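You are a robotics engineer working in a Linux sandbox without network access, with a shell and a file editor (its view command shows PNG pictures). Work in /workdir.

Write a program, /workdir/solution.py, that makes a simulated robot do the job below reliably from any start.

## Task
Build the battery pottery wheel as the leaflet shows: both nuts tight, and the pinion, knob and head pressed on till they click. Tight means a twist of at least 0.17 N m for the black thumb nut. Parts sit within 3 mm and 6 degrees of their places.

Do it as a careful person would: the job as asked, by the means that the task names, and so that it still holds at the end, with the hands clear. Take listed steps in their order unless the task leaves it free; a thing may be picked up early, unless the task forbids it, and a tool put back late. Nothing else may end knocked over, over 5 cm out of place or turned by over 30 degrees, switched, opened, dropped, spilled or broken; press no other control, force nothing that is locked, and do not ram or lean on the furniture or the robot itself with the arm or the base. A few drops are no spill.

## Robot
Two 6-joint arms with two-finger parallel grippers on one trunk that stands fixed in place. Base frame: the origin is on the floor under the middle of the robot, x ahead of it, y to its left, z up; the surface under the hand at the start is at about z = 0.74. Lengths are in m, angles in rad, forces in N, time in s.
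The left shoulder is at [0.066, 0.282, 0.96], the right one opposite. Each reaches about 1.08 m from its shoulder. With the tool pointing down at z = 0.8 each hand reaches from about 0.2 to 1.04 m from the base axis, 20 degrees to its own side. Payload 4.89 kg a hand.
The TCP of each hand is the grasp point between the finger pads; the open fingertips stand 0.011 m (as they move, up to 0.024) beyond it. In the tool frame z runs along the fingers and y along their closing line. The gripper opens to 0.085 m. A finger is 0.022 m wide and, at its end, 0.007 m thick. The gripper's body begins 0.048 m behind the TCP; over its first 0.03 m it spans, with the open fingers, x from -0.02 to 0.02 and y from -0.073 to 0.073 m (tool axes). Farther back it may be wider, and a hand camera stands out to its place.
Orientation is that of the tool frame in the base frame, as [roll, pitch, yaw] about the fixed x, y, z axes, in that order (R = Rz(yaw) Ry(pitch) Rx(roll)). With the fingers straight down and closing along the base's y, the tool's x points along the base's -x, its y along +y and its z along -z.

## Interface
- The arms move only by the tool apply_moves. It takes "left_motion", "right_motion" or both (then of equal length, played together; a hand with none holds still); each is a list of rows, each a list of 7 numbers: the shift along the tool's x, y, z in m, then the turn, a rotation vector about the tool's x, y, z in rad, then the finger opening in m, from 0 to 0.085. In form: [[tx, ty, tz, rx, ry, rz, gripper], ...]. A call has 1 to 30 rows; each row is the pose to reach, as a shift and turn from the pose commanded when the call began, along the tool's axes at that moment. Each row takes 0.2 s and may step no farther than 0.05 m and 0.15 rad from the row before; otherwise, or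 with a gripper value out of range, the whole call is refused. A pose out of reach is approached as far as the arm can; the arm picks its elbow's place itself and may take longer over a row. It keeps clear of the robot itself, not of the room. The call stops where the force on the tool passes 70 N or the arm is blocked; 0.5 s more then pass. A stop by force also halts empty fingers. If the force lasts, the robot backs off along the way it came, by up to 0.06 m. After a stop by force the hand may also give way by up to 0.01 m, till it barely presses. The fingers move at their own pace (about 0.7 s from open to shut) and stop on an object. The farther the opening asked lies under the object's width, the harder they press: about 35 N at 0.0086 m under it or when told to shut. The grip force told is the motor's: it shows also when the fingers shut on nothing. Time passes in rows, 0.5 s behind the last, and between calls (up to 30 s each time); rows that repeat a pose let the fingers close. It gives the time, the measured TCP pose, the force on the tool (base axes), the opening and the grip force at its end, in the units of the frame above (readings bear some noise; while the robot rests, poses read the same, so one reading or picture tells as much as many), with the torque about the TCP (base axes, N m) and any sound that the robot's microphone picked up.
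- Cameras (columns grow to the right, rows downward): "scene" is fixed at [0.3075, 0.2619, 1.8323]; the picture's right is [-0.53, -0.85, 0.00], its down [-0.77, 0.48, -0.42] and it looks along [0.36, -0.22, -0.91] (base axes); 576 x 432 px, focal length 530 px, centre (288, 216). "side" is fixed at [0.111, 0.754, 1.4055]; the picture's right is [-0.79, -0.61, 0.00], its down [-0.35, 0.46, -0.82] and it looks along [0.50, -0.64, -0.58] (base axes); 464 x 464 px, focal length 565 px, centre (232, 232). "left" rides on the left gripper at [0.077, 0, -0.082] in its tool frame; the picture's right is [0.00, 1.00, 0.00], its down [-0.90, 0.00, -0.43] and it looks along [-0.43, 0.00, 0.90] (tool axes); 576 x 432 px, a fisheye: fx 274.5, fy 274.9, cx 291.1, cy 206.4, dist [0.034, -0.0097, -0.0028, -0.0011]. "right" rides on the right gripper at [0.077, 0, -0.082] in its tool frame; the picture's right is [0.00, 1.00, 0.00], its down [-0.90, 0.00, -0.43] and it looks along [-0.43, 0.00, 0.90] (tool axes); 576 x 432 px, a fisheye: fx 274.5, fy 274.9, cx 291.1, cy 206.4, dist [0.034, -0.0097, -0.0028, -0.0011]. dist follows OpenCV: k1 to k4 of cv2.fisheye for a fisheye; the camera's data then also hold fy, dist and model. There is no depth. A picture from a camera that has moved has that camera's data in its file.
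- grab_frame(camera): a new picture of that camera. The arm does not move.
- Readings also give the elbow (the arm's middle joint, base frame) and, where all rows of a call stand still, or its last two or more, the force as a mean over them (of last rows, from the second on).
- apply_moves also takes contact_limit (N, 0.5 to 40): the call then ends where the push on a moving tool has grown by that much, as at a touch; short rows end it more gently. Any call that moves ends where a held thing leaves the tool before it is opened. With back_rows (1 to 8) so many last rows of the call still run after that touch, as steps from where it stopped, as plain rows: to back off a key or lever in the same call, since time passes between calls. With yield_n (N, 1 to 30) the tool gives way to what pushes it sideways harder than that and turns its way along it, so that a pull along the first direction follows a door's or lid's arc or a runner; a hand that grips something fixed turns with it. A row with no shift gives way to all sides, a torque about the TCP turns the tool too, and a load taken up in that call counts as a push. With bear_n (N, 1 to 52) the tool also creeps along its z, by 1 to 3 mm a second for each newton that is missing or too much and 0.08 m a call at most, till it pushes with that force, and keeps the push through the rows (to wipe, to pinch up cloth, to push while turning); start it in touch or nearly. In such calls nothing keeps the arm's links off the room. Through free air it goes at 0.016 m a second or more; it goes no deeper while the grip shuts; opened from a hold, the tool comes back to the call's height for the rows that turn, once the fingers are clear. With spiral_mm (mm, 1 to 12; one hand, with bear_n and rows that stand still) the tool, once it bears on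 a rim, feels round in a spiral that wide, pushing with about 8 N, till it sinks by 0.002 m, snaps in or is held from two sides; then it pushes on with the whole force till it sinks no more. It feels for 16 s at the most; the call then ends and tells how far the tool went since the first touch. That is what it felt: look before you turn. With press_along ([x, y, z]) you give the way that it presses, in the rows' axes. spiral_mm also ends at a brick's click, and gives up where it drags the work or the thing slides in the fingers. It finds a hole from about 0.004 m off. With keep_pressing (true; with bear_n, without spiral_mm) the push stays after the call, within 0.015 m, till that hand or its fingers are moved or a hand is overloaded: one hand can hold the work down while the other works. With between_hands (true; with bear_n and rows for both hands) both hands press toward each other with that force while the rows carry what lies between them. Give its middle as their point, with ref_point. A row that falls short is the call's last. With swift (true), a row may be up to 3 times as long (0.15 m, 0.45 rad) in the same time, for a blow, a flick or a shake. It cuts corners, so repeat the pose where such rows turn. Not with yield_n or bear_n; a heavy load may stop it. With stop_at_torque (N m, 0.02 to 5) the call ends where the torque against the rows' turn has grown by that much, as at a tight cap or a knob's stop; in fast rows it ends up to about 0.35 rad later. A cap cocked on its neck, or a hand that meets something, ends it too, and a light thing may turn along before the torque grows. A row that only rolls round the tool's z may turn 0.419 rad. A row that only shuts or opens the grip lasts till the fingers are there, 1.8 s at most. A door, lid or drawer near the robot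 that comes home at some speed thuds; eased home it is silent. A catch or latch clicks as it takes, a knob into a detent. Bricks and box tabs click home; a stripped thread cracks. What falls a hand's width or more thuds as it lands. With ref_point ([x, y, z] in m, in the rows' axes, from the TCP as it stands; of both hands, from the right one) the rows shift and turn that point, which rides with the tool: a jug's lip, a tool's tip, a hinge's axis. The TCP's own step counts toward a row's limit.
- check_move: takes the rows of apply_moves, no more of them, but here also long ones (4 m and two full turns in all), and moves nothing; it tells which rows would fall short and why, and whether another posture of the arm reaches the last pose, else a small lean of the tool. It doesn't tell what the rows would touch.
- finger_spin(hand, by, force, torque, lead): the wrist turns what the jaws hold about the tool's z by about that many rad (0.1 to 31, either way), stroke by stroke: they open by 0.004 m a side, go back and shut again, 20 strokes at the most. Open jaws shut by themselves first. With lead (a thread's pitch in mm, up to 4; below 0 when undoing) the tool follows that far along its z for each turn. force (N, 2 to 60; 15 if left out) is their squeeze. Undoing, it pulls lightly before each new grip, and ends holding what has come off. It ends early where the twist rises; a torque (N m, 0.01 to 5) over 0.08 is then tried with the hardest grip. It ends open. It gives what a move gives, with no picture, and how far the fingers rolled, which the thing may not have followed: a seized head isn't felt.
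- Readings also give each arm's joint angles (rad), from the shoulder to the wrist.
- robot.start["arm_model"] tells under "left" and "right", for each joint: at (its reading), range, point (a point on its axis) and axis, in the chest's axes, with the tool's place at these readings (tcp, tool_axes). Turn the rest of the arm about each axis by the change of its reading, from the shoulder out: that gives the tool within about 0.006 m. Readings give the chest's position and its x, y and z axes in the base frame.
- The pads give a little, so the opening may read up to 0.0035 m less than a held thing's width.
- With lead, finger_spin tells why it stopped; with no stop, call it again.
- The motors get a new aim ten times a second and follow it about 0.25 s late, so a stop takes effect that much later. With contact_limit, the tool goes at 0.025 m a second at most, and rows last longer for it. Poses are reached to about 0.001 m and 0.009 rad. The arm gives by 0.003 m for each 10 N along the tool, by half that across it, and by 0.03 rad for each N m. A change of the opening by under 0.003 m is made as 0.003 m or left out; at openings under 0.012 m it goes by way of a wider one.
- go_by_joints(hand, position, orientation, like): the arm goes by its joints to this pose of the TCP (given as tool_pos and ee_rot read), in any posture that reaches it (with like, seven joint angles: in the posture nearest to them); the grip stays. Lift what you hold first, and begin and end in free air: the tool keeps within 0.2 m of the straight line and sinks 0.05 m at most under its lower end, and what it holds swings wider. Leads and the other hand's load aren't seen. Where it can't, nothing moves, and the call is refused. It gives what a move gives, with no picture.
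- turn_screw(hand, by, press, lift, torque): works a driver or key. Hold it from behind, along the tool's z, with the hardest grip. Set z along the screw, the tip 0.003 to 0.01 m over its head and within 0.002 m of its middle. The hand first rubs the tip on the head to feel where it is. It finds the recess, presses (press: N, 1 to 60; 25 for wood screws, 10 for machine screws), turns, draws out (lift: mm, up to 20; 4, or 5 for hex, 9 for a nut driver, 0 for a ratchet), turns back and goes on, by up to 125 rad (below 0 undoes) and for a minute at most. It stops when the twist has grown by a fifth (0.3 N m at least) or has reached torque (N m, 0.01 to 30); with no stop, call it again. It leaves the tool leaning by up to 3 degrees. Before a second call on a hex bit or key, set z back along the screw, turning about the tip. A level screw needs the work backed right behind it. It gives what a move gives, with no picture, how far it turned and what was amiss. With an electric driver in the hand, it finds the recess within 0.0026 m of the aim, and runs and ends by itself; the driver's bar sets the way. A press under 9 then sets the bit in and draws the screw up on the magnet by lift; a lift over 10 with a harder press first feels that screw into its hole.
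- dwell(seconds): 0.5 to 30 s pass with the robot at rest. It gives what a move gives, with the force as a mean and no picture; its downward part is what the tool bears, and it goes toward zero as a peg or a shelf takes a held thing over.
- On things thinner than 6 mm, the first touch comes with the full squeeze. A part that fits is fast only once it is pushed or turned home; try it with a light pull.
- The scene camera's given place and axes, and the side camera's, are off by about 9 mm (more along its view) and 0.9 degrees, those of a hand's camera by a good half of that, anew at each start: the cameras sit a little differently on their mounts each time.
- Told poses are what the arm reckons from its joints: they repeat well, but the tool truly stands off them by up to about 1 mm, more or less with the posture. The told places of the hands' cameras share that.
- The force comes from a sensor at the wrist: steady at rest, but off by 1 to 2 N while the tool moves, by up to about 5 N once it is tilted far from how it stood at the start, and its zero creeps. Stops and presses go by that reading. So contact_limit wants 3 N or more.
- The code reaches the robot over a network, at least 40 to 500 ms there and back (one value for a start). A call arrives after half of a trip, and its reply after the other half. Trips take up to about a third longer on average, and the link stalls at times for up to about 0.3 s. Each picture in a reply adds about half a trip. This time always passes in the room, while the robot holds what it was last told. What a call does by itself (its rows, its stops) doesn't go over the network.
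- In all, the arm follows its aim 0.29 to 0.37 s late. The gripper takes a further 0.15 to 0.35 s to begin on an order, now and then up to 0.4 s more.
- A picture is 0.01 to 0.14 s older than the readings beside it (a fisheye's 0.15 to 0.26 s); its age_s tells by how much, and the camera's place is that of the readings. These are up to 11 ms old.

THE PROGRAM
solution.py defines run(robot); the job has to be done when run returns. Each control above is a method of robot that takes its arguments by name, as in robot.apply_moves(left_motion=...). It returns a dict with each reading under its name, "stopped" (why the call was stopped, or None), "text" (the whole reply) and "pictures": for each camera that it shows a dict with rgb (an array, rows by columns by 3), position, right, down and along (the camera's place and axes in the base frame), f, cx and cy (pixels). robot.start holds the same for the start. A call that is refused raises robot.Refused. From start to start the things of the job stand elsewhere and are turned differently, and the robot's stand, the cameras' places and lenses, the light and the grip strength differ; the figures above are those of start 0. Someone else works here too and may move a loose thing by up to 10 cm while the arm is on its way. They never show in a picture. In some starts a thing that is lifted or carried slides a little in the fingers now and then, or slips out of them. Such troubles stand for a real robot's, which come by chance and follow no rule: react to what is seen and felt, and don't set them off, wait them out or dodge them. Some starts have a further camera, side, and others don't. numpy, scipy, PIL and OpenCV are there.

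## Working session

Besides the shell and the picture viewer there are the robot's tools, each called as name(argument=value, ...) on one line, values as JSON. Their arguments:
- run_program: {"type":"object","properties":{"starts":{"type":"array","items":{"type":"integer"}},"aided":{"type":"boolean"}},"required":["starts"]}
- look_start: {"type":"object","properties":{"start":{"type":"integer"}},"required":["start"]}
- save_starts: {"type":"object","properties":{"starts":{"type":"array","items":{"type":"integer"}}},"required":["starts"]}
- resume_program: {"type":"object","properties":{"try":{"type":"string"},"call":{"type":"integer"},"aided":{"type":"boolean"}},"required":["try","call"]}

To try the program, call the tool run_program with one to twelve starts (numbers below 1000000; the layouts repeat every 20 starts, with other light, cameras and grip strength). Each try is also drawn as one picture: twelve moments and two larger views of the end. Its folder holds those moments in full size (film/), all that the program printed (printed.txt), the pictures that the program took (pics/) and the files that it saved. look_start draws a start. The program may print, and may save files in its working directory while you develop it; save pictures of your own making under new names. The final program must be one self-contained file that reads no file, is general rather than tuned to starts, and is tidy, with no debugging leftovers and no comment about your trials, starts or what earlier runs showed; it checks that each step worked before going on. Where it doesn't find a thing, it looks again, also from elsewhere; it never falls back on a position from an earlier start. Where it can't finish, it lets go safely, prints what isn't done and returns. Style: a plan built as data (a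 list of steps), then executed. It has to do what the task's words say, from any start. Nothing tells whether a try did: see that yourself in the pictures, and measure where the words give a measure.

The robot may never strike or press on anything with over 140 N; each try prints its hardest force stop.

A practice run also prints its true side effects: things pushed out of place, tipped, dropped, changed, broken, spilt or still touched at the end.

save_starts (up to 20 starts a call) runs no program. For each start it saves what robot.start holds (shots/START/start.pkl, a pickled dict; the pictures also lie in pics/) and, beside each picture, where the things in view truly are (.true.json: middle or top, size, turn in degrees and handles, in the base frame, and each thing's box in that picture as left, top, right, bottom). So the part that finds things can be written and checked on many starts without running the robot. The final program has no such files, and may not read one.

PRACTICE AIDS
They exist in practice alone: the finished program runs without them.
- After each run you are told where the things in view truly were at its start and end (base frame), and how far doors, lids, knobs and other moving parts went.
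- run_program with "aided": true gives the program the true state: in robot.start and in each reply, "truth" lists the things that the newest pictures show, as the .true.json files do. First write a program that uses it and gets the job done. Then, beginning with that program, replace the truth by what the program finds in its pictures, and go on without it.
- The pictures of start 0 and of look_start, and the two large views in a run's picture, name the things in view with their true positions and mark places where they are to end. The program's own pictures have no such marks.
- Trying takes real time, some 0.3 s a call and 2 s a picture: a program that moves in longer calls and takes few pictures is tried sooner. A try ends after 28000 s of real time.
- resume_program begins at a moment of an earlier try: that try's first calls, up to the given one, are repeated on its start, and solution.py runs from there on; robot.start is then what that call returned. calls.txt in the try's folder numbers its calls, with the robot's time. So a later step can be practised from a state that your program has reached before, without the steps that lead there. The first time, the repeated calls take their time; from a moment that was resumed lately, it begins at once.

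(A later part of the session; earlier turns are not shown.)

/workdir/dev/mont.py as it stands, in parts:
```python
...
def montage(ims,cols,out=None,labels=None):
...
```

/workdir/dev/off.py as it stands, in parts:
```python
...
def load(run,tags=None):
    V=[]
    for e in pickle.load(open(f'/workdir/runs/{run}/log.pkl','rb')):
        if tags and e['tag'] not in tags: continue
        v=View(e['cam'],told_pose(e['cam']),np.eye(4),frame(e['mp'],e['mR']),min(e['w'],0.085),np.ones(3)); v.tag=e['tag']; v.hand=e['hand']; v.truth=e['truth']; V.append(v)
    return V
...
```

View /workdir/runs/035_start81/film.png

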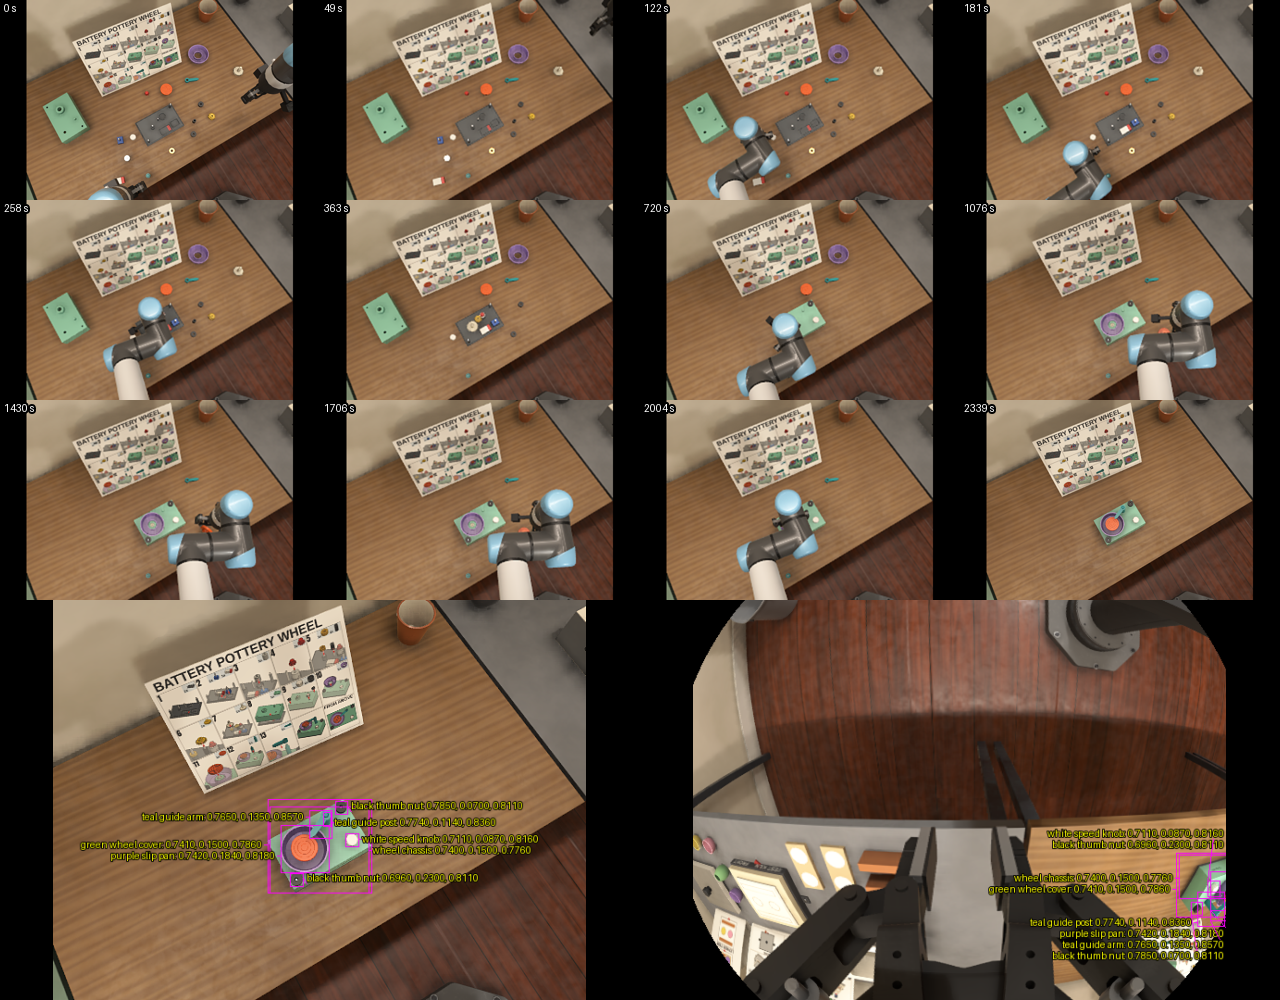

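```bash
cd /workdir && ls runs/035_start81/pics/*.png | wc -l; cat > tmp/m3.py <<'E'
import glob,json,cv2,sys,numpy as np
sys.path.insert(0,'dev'); from mont import montage
run,lo,hi=sys.argv[1],int(sys.argv[2]),int(sys.argv[3])
size=int(sys.argv[4]) if len(sys.argv)>4 else 140
cols=1280//size
fs=sorted(glob.glob(f'runs/{run}/pics/*.png'),key=lambda f:int(f.split('/')[-1].split('_')[0]))
fs=[f for f in fs if ('left' in f or 'right' in f) and lo<=int(f.split('/')[-1].split('_')[0])<=hi]
ims=[cv2.resize(cv2.imread(f)[40:400,110:470,::-1],(size,size),interpolation=cv2.INTER_AREA) for f in fs]
lab=[f.split('/')[-1][:-4][:5] for f in fs]
print(len(fs))
montage(ims,cols,'tmp/a.png',lab)
E
for s in 80 81 82 83 84 85 86 87 88 89 90 91; do echo -n "$s: "; ls runs/035_start$s/pics/*.png | wc -l; done; ls runs/035_start81/pics/*.png | sed 's/.*\///' | sort -n | tr '\n' ' '; cat runs/035_start81/pics/$(ls runs/035_start81/pics | grep json | sort -n | sed -n 50p)
```

```text
204
80: 107
81: 204
82: 107
83: 115
84: 106
85: 111
86: 173
87: 110
88: 118
89: 126
90: 137
91: 114
000_left.png 000_right.png 000_scene.png 000_side.png 004_left.png 006_left.png 009_left.png 011_left.png 014_left.png 016_left.png 019_left.png 023_right.png 026_right.png 028_right.png 031_right.png 034_right.png 037_right.png 039_right.png 044_left.png 048_left.png 051_left.png 053_left.png 060_left.png 064_left.png 067_left.png 070_left.png 072_left.png 079_left.png 081_left.png 085_left.png 087_left.png 090_left.png 096_left.png 099_left.png 102_left.png 104_left.png 107_left.png 111_left.png 118_left.png 120_left.png 124_left.png 126_left.png 128_left.png 135_left.png 137_left.png 141_left.png 143_left.png 145_left.png 152_left.png 154_left.png 157_left.png 160_left.png 162_left.png 168_left.png 172_right.png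 175_right.png 179_right.png 181_right.png 187_right.png 191_left.png 193_left.png 196_left.png 199_left.png 201_left.png 208_left.png 212_left.png 215_left.png 217_left.png 219_left.png 227_left.png 229_left.png 232_left.png 234_left.png 237_left.png 248_left.png 250_left.png 253_left.png 255_left.png 257_left.png 267_left.png 271_right.png 274_right.png 276_right.png 278_right.png 284_right.png 288_left.png 291_left.png 293_left.png 299_left.png 301_left.png 303_left.png 307_left.png 309_left.png 311_left.png 313_left.png 317_left.png 326_left.png 333_left.png 335_left.png 337_left.png 341_left.png 343_left.png 345_left.png 349_right.png 356_right.png 358_right.png 361_right.png 364_right.png 366_right.png 368_right.png 371_right.png 378_right.png 380_right.png 382_right.png 385_right.png 388_right.png 390_right.png 394_left.png 402_left.png 404_left.png 406_left.png 410_left.png 412_left.png 414_left.png 416_left.png 419_left.png 431_left.png 433_left.png 436_left.png 439_left.png 441_left.png 443_left.png 446_right.png 450_right.png 460_right.png 462_right.png 464_right.png 467_right.png 469_right.png 471_right.png 476_left.png 479_left.png 489_left.png 496_left.png 498_left.png 500_left.png 504_left.png 506_left.png 508_left.png 510_left.png 518_left.png 520_left.png 522_left.png 525_left.png 528_left.png 530_left.png 532_left.png 535_left.png 547_left.png 549_left.png 551_left.png 555_left.png 557_left.png 559_left.png 563_right.png 566_right.png 576_left.png 579_left.png 581_left.png 583_left.png 587_left.png 594_left.png 596_left.png 599_left.png 601_left.png 603_left.png 609_left.png 612_right.png 615_right.png 621_right.png 623_right.png 625_right.png 629_right.png 631_right.png 633_right.png 635_right.png 638_right.png 649_right.png 651_right.png 653_right.png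 656_right.png 658_right.png 661_right.png 664_left.png 667_left.png 669_left.png 671_left.png 678_left.png 680_left.png 682_left.png 686_right.png 696_left.png 698_left.png 700_left.png {"position": [0.5923, -0.0317, 0.8838], "right": [0.5869, 0.8096, 0.0037], "down": [0.7307, -0.5316, 0.4284], "along": [0.3488, -0.2487, -0.9036], "f": 274.5, "cx": 291.1, "cy": 206.4, "fy": 274.9, "dist": [0.034, -0.0097, -0.0028, -0.0011], "model": "fisheye", "age_s": 0.175}
```

```bash
cd /workdir && python tmp/m3.py 035_start81 284 500 160
```

```text
62
```

View /workdir/tmp/a.png

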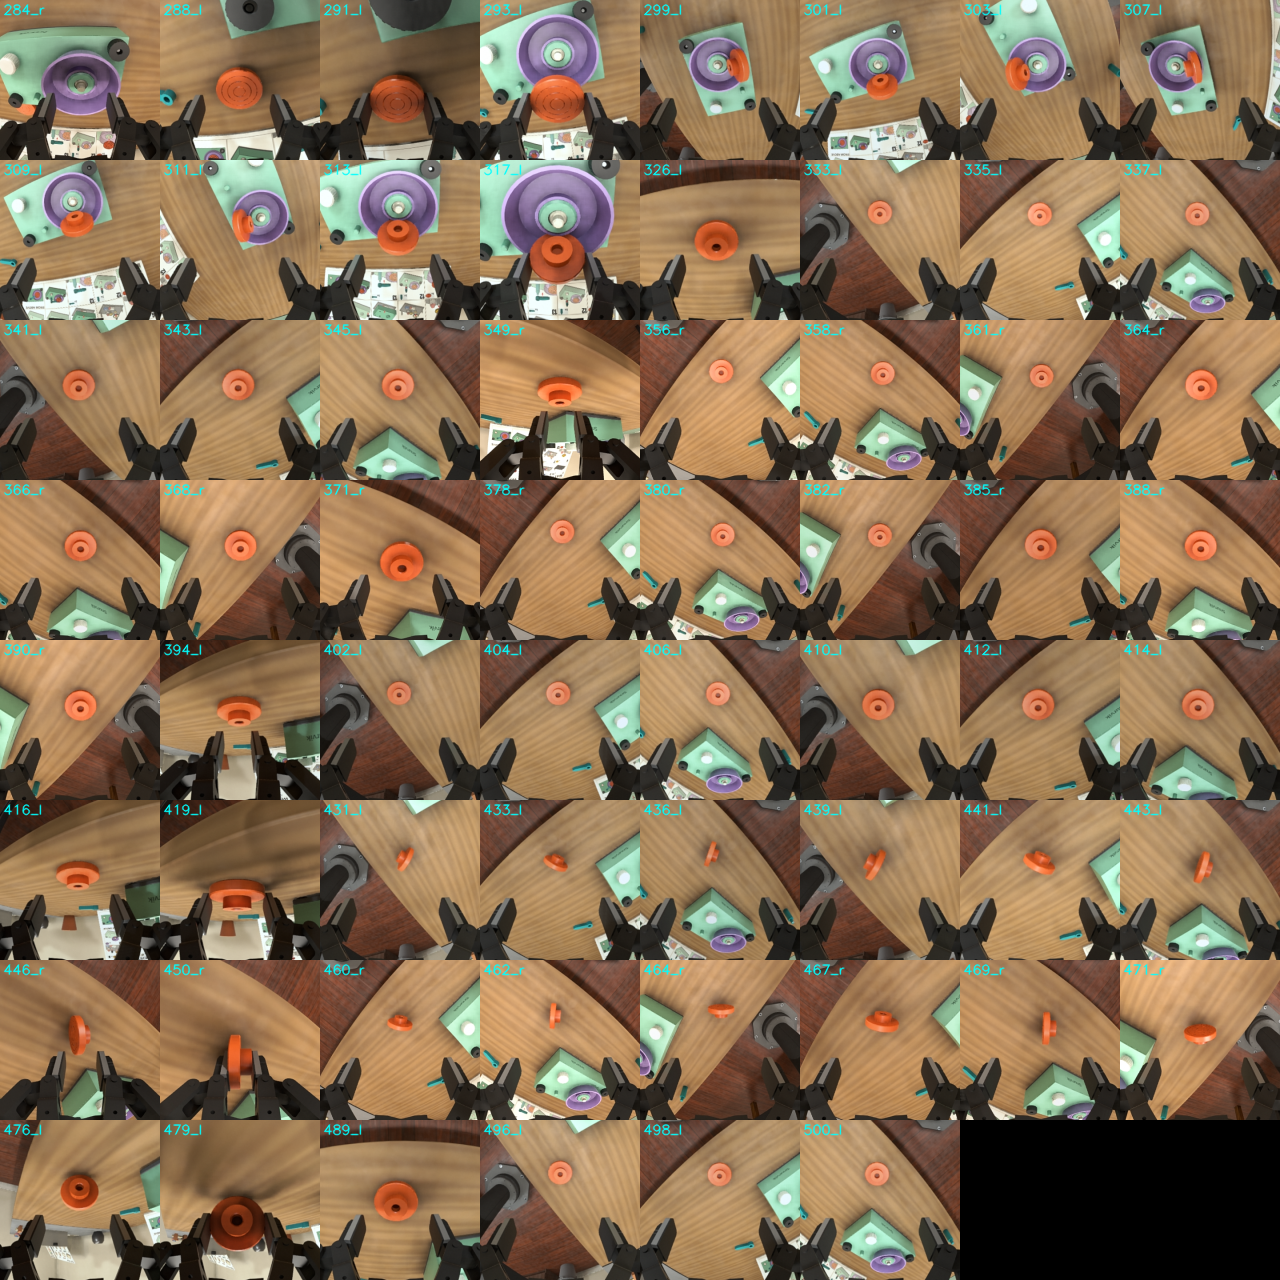

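```bash
cd /workdir && python tmp/m3.py 035_start81 500 720 160
```

```text
59
```

View /workdir/tmp/a.png

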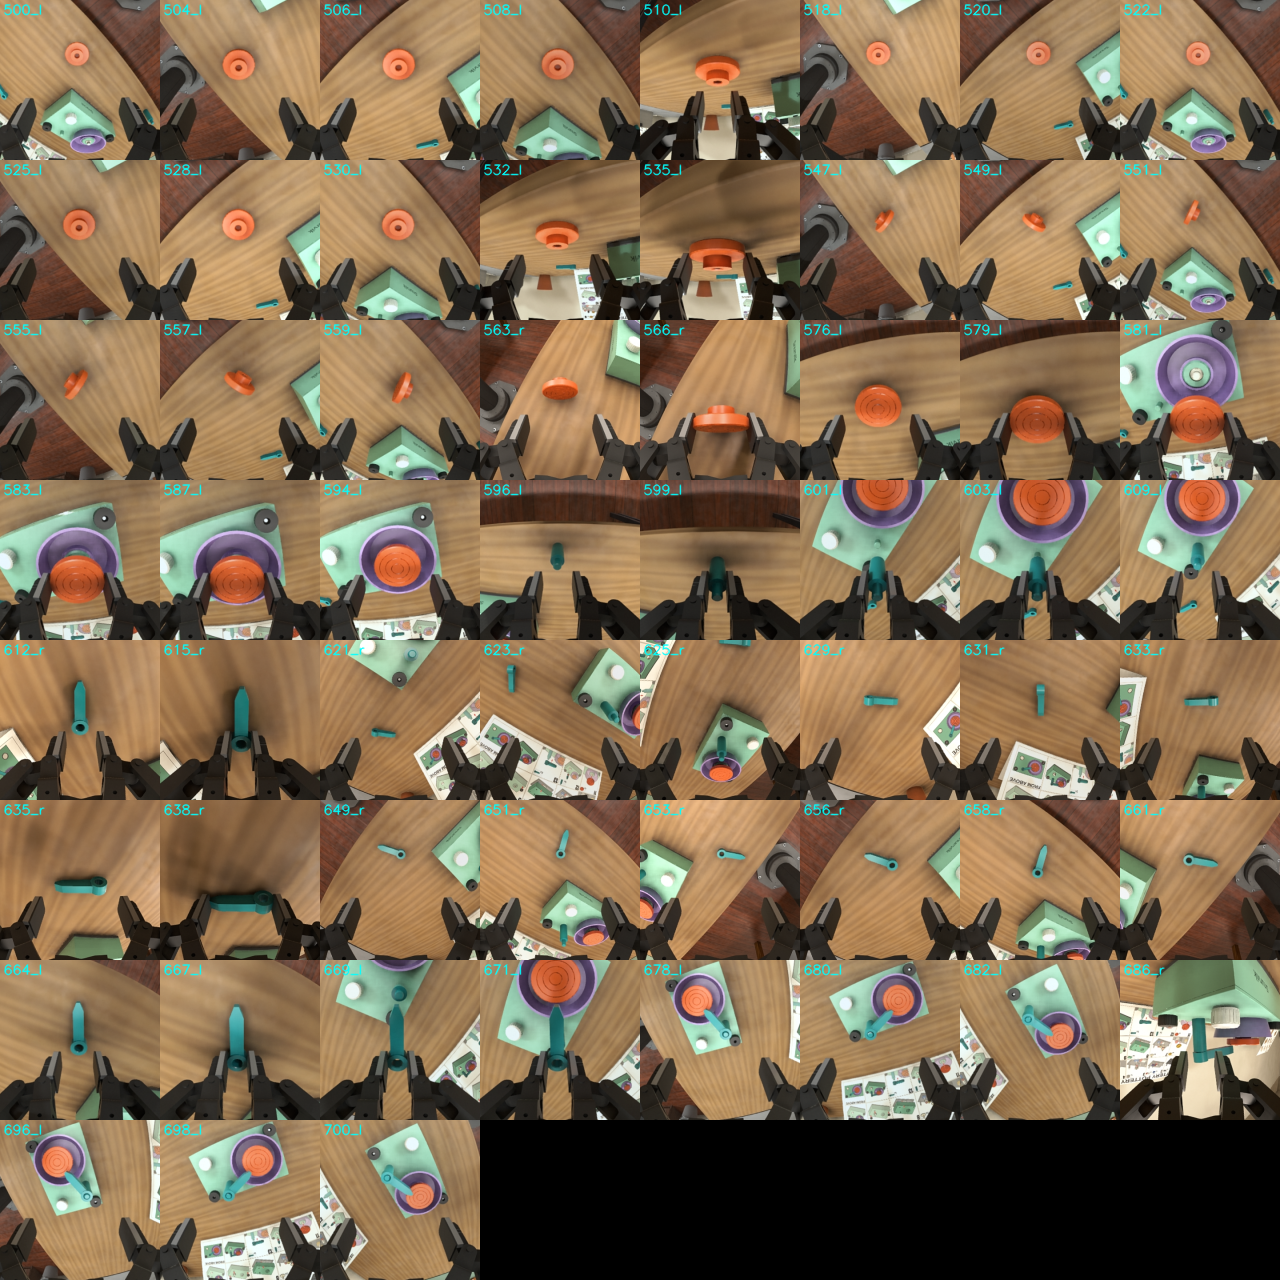

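```bash
cd /workdir && python tmp/m3.py 035_start86 40 900 98 && cp tmp/a.png tmp/a86.png && python tmp/m3.py 035_start90 40 900 106 && cp tmp/a.png tmp/a90.png
```

```text
155
119
```

View /workdir/tmp/a86.png

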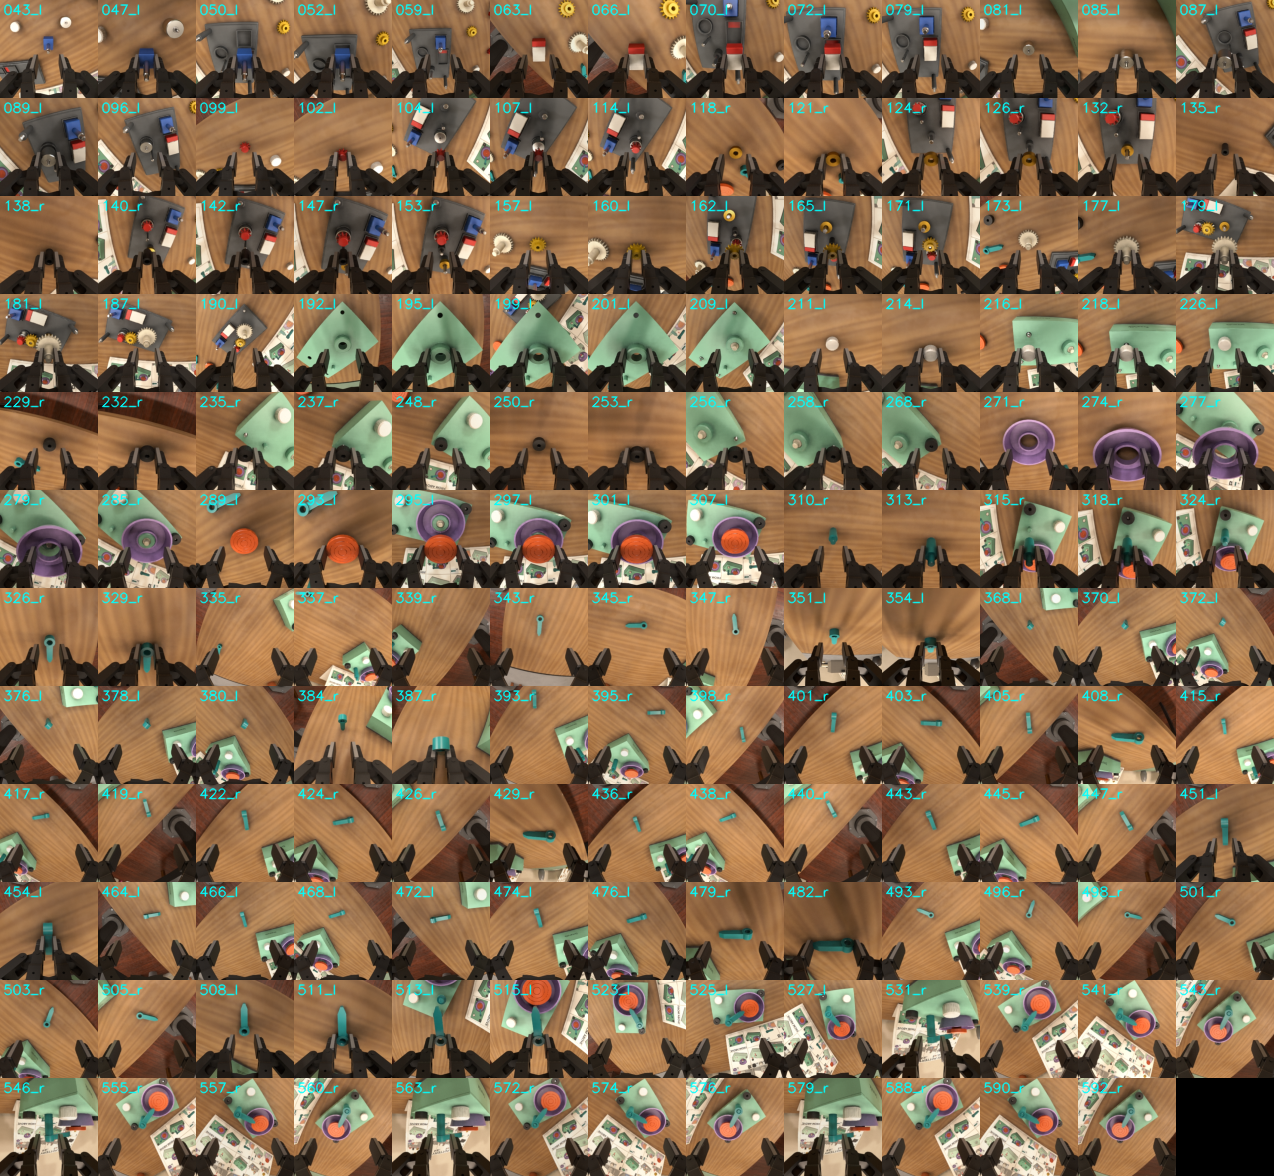

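View /workdir/tmp/a90.png

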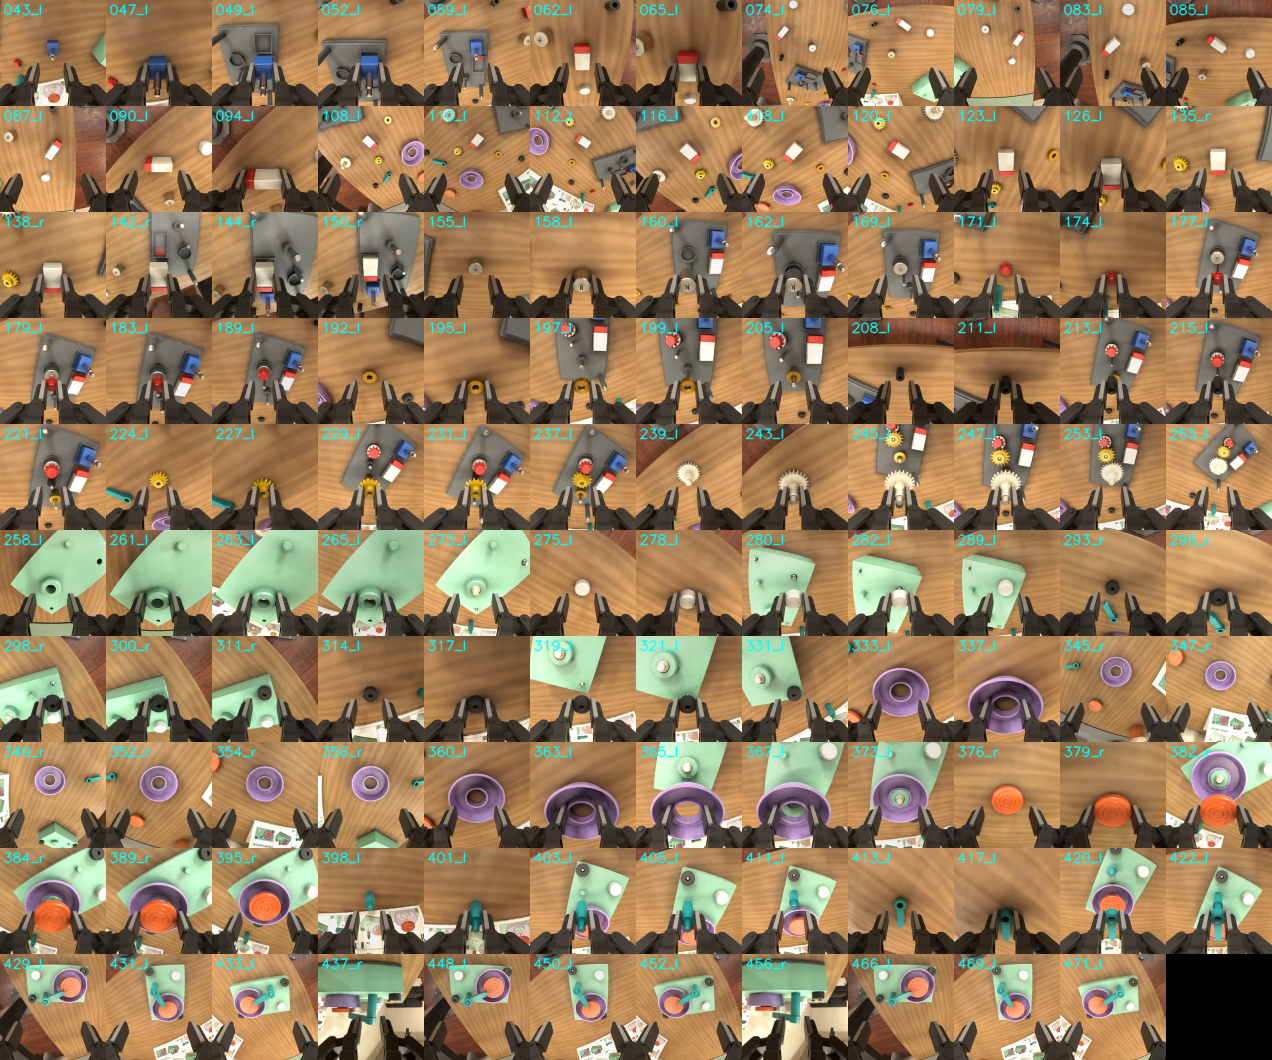

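```bash
cd /workdir && cat > tmp/m4.py <<'E'
import glob,json,cv2,sys,numpy as np
# lists, per try, the pictures at which the jaws are wide open and the camera high (re-looks), to find detours
for s in range(80,92):
    fs=sorted(glob.glob(f'runs/035_start{s}/pics/*.json'),key=lambda f:int(f.split('/')[-1].split('_')[0]))
    out=[]
    for f in fs:
        n=int(f.split('/')[-1].split('_')[0])
        if n<41 or 'true' in f: continue
        c=json.load(open(f)); z=c['position'][2]
        if z>1.0 or c['along'][2]>-0.6: out.append(f"{n}{'S' if c['along'][2]>-0.6 else ''}")
    print(s,len(fs),' '.join(out))
E
python tmp/m4.py; python tmp/m3.py 035_start89 40 900 106 && cp tmp/a.png tmp/a89.png && python tmp/m3.py 035_start88 40 900 106 && cp tmp/a.png tmp/a88.png
```

```text
80 107 190 198 200 330 341 343 345 349S 359 362 364
81 204 299 301 303 307 309 311 333 335 337 349S 356 358 361 378 380 382 394S 402 404 406 416S 419S 431 433 436 460 462 464 476S 479S 496 498 500 510S 518 520 522 532S 535S 547 549 551 621 623 625 649 651 653 669 678 680 682 686S 696 698 700
82 107 202 204 340 342 344 347S 357 359 361
83 115 186 197 199 201 205 207 209 212 220 223 359 361 363 366S 375 378 380
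84 106 182 191 193 332 334 336 340S 351 353 355
85 111 206 208 355 357 359 363S 371 374 376
86 173 190 199 201 335 337 339 351S 354S 368 370 372 393 395 398 408S 415 417 419 429S 436 438 440 464 466 468 493 496 498 513 523 525 527 531S 539 541 543 546S 555 557 560 563S 572 574 576 579S 588 590 592
87 110 193 337 339 341 344S 353 355 357 362S 372 374 376
88 118 207 209 353 355 357 360S 369 371 373 376S 384 386 389 392S 400 402 404
89 126 203 213 346 348 350 376 378 380 405 408 410 414S 423 425 427
90 137 74 76 79 108 110 112 255 263 265 345 347 349 420 429 431 433 437S 448 450 452 456S 466 469 471
91 114 102 105 107 211 219 221 362 364 366 369S 379 381 383
108
100
```

View /workdir/tmp/a89.png

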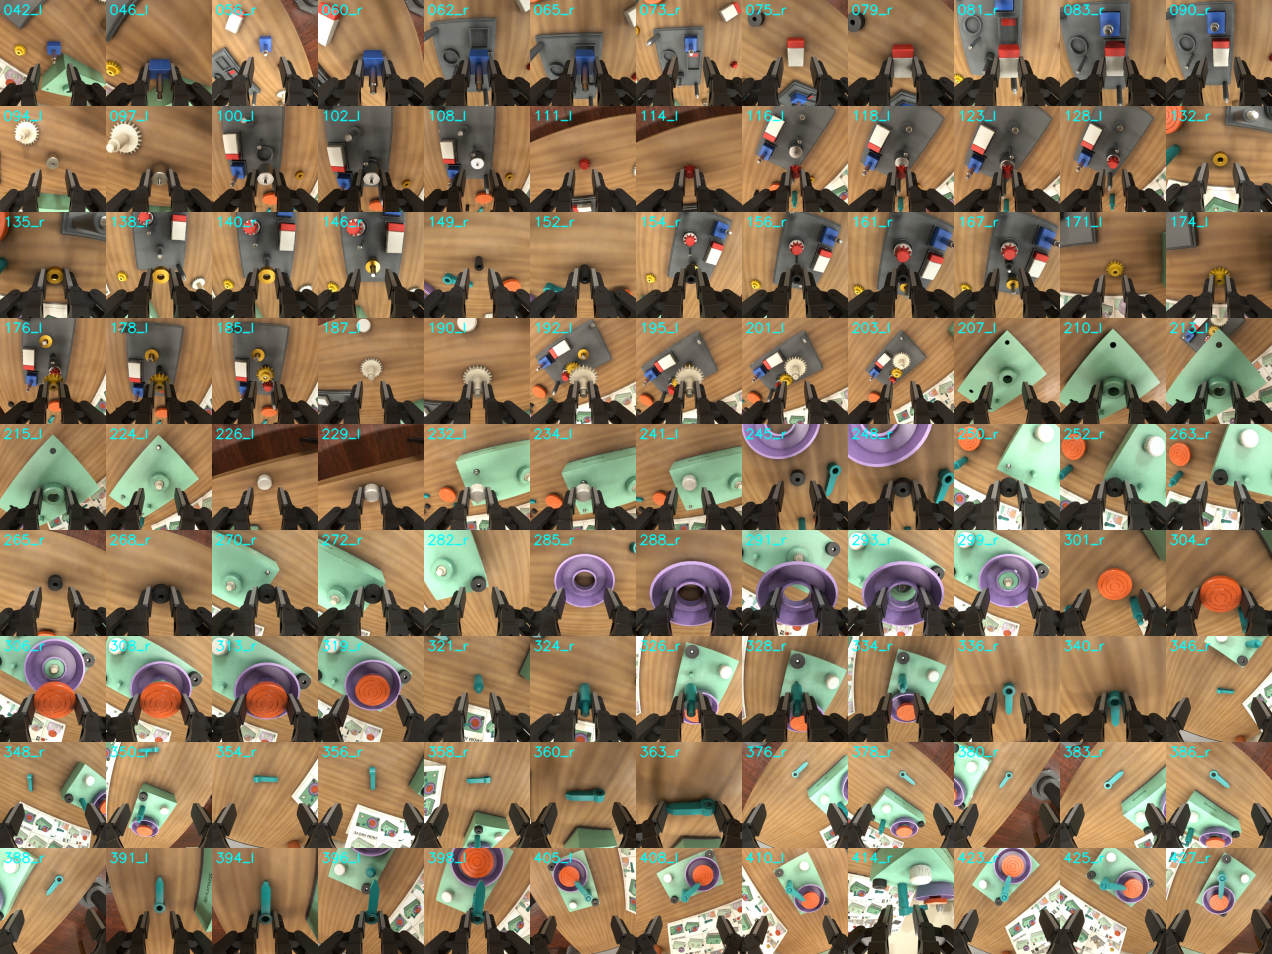

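```bash
cd /workdir && python tmp/m3.py 035_start83 170 240 160 && cp tmp/a.png tmp/b1.png && python tmp/m3.py 035_start91 85 130 160 && cp tmp/a.png tmp/b2.png && python - <<'E'
import cv2,numpy as np
a=cv2.imread('tmp/b1.png');b=cv2.imread('tmp/b2.png')
cv2.imwrite('tmp/b.png',np.vstack([a,np.full((10,a.shape[1],3),255,np.uint8),b]))
E
```

```text
22
14
```

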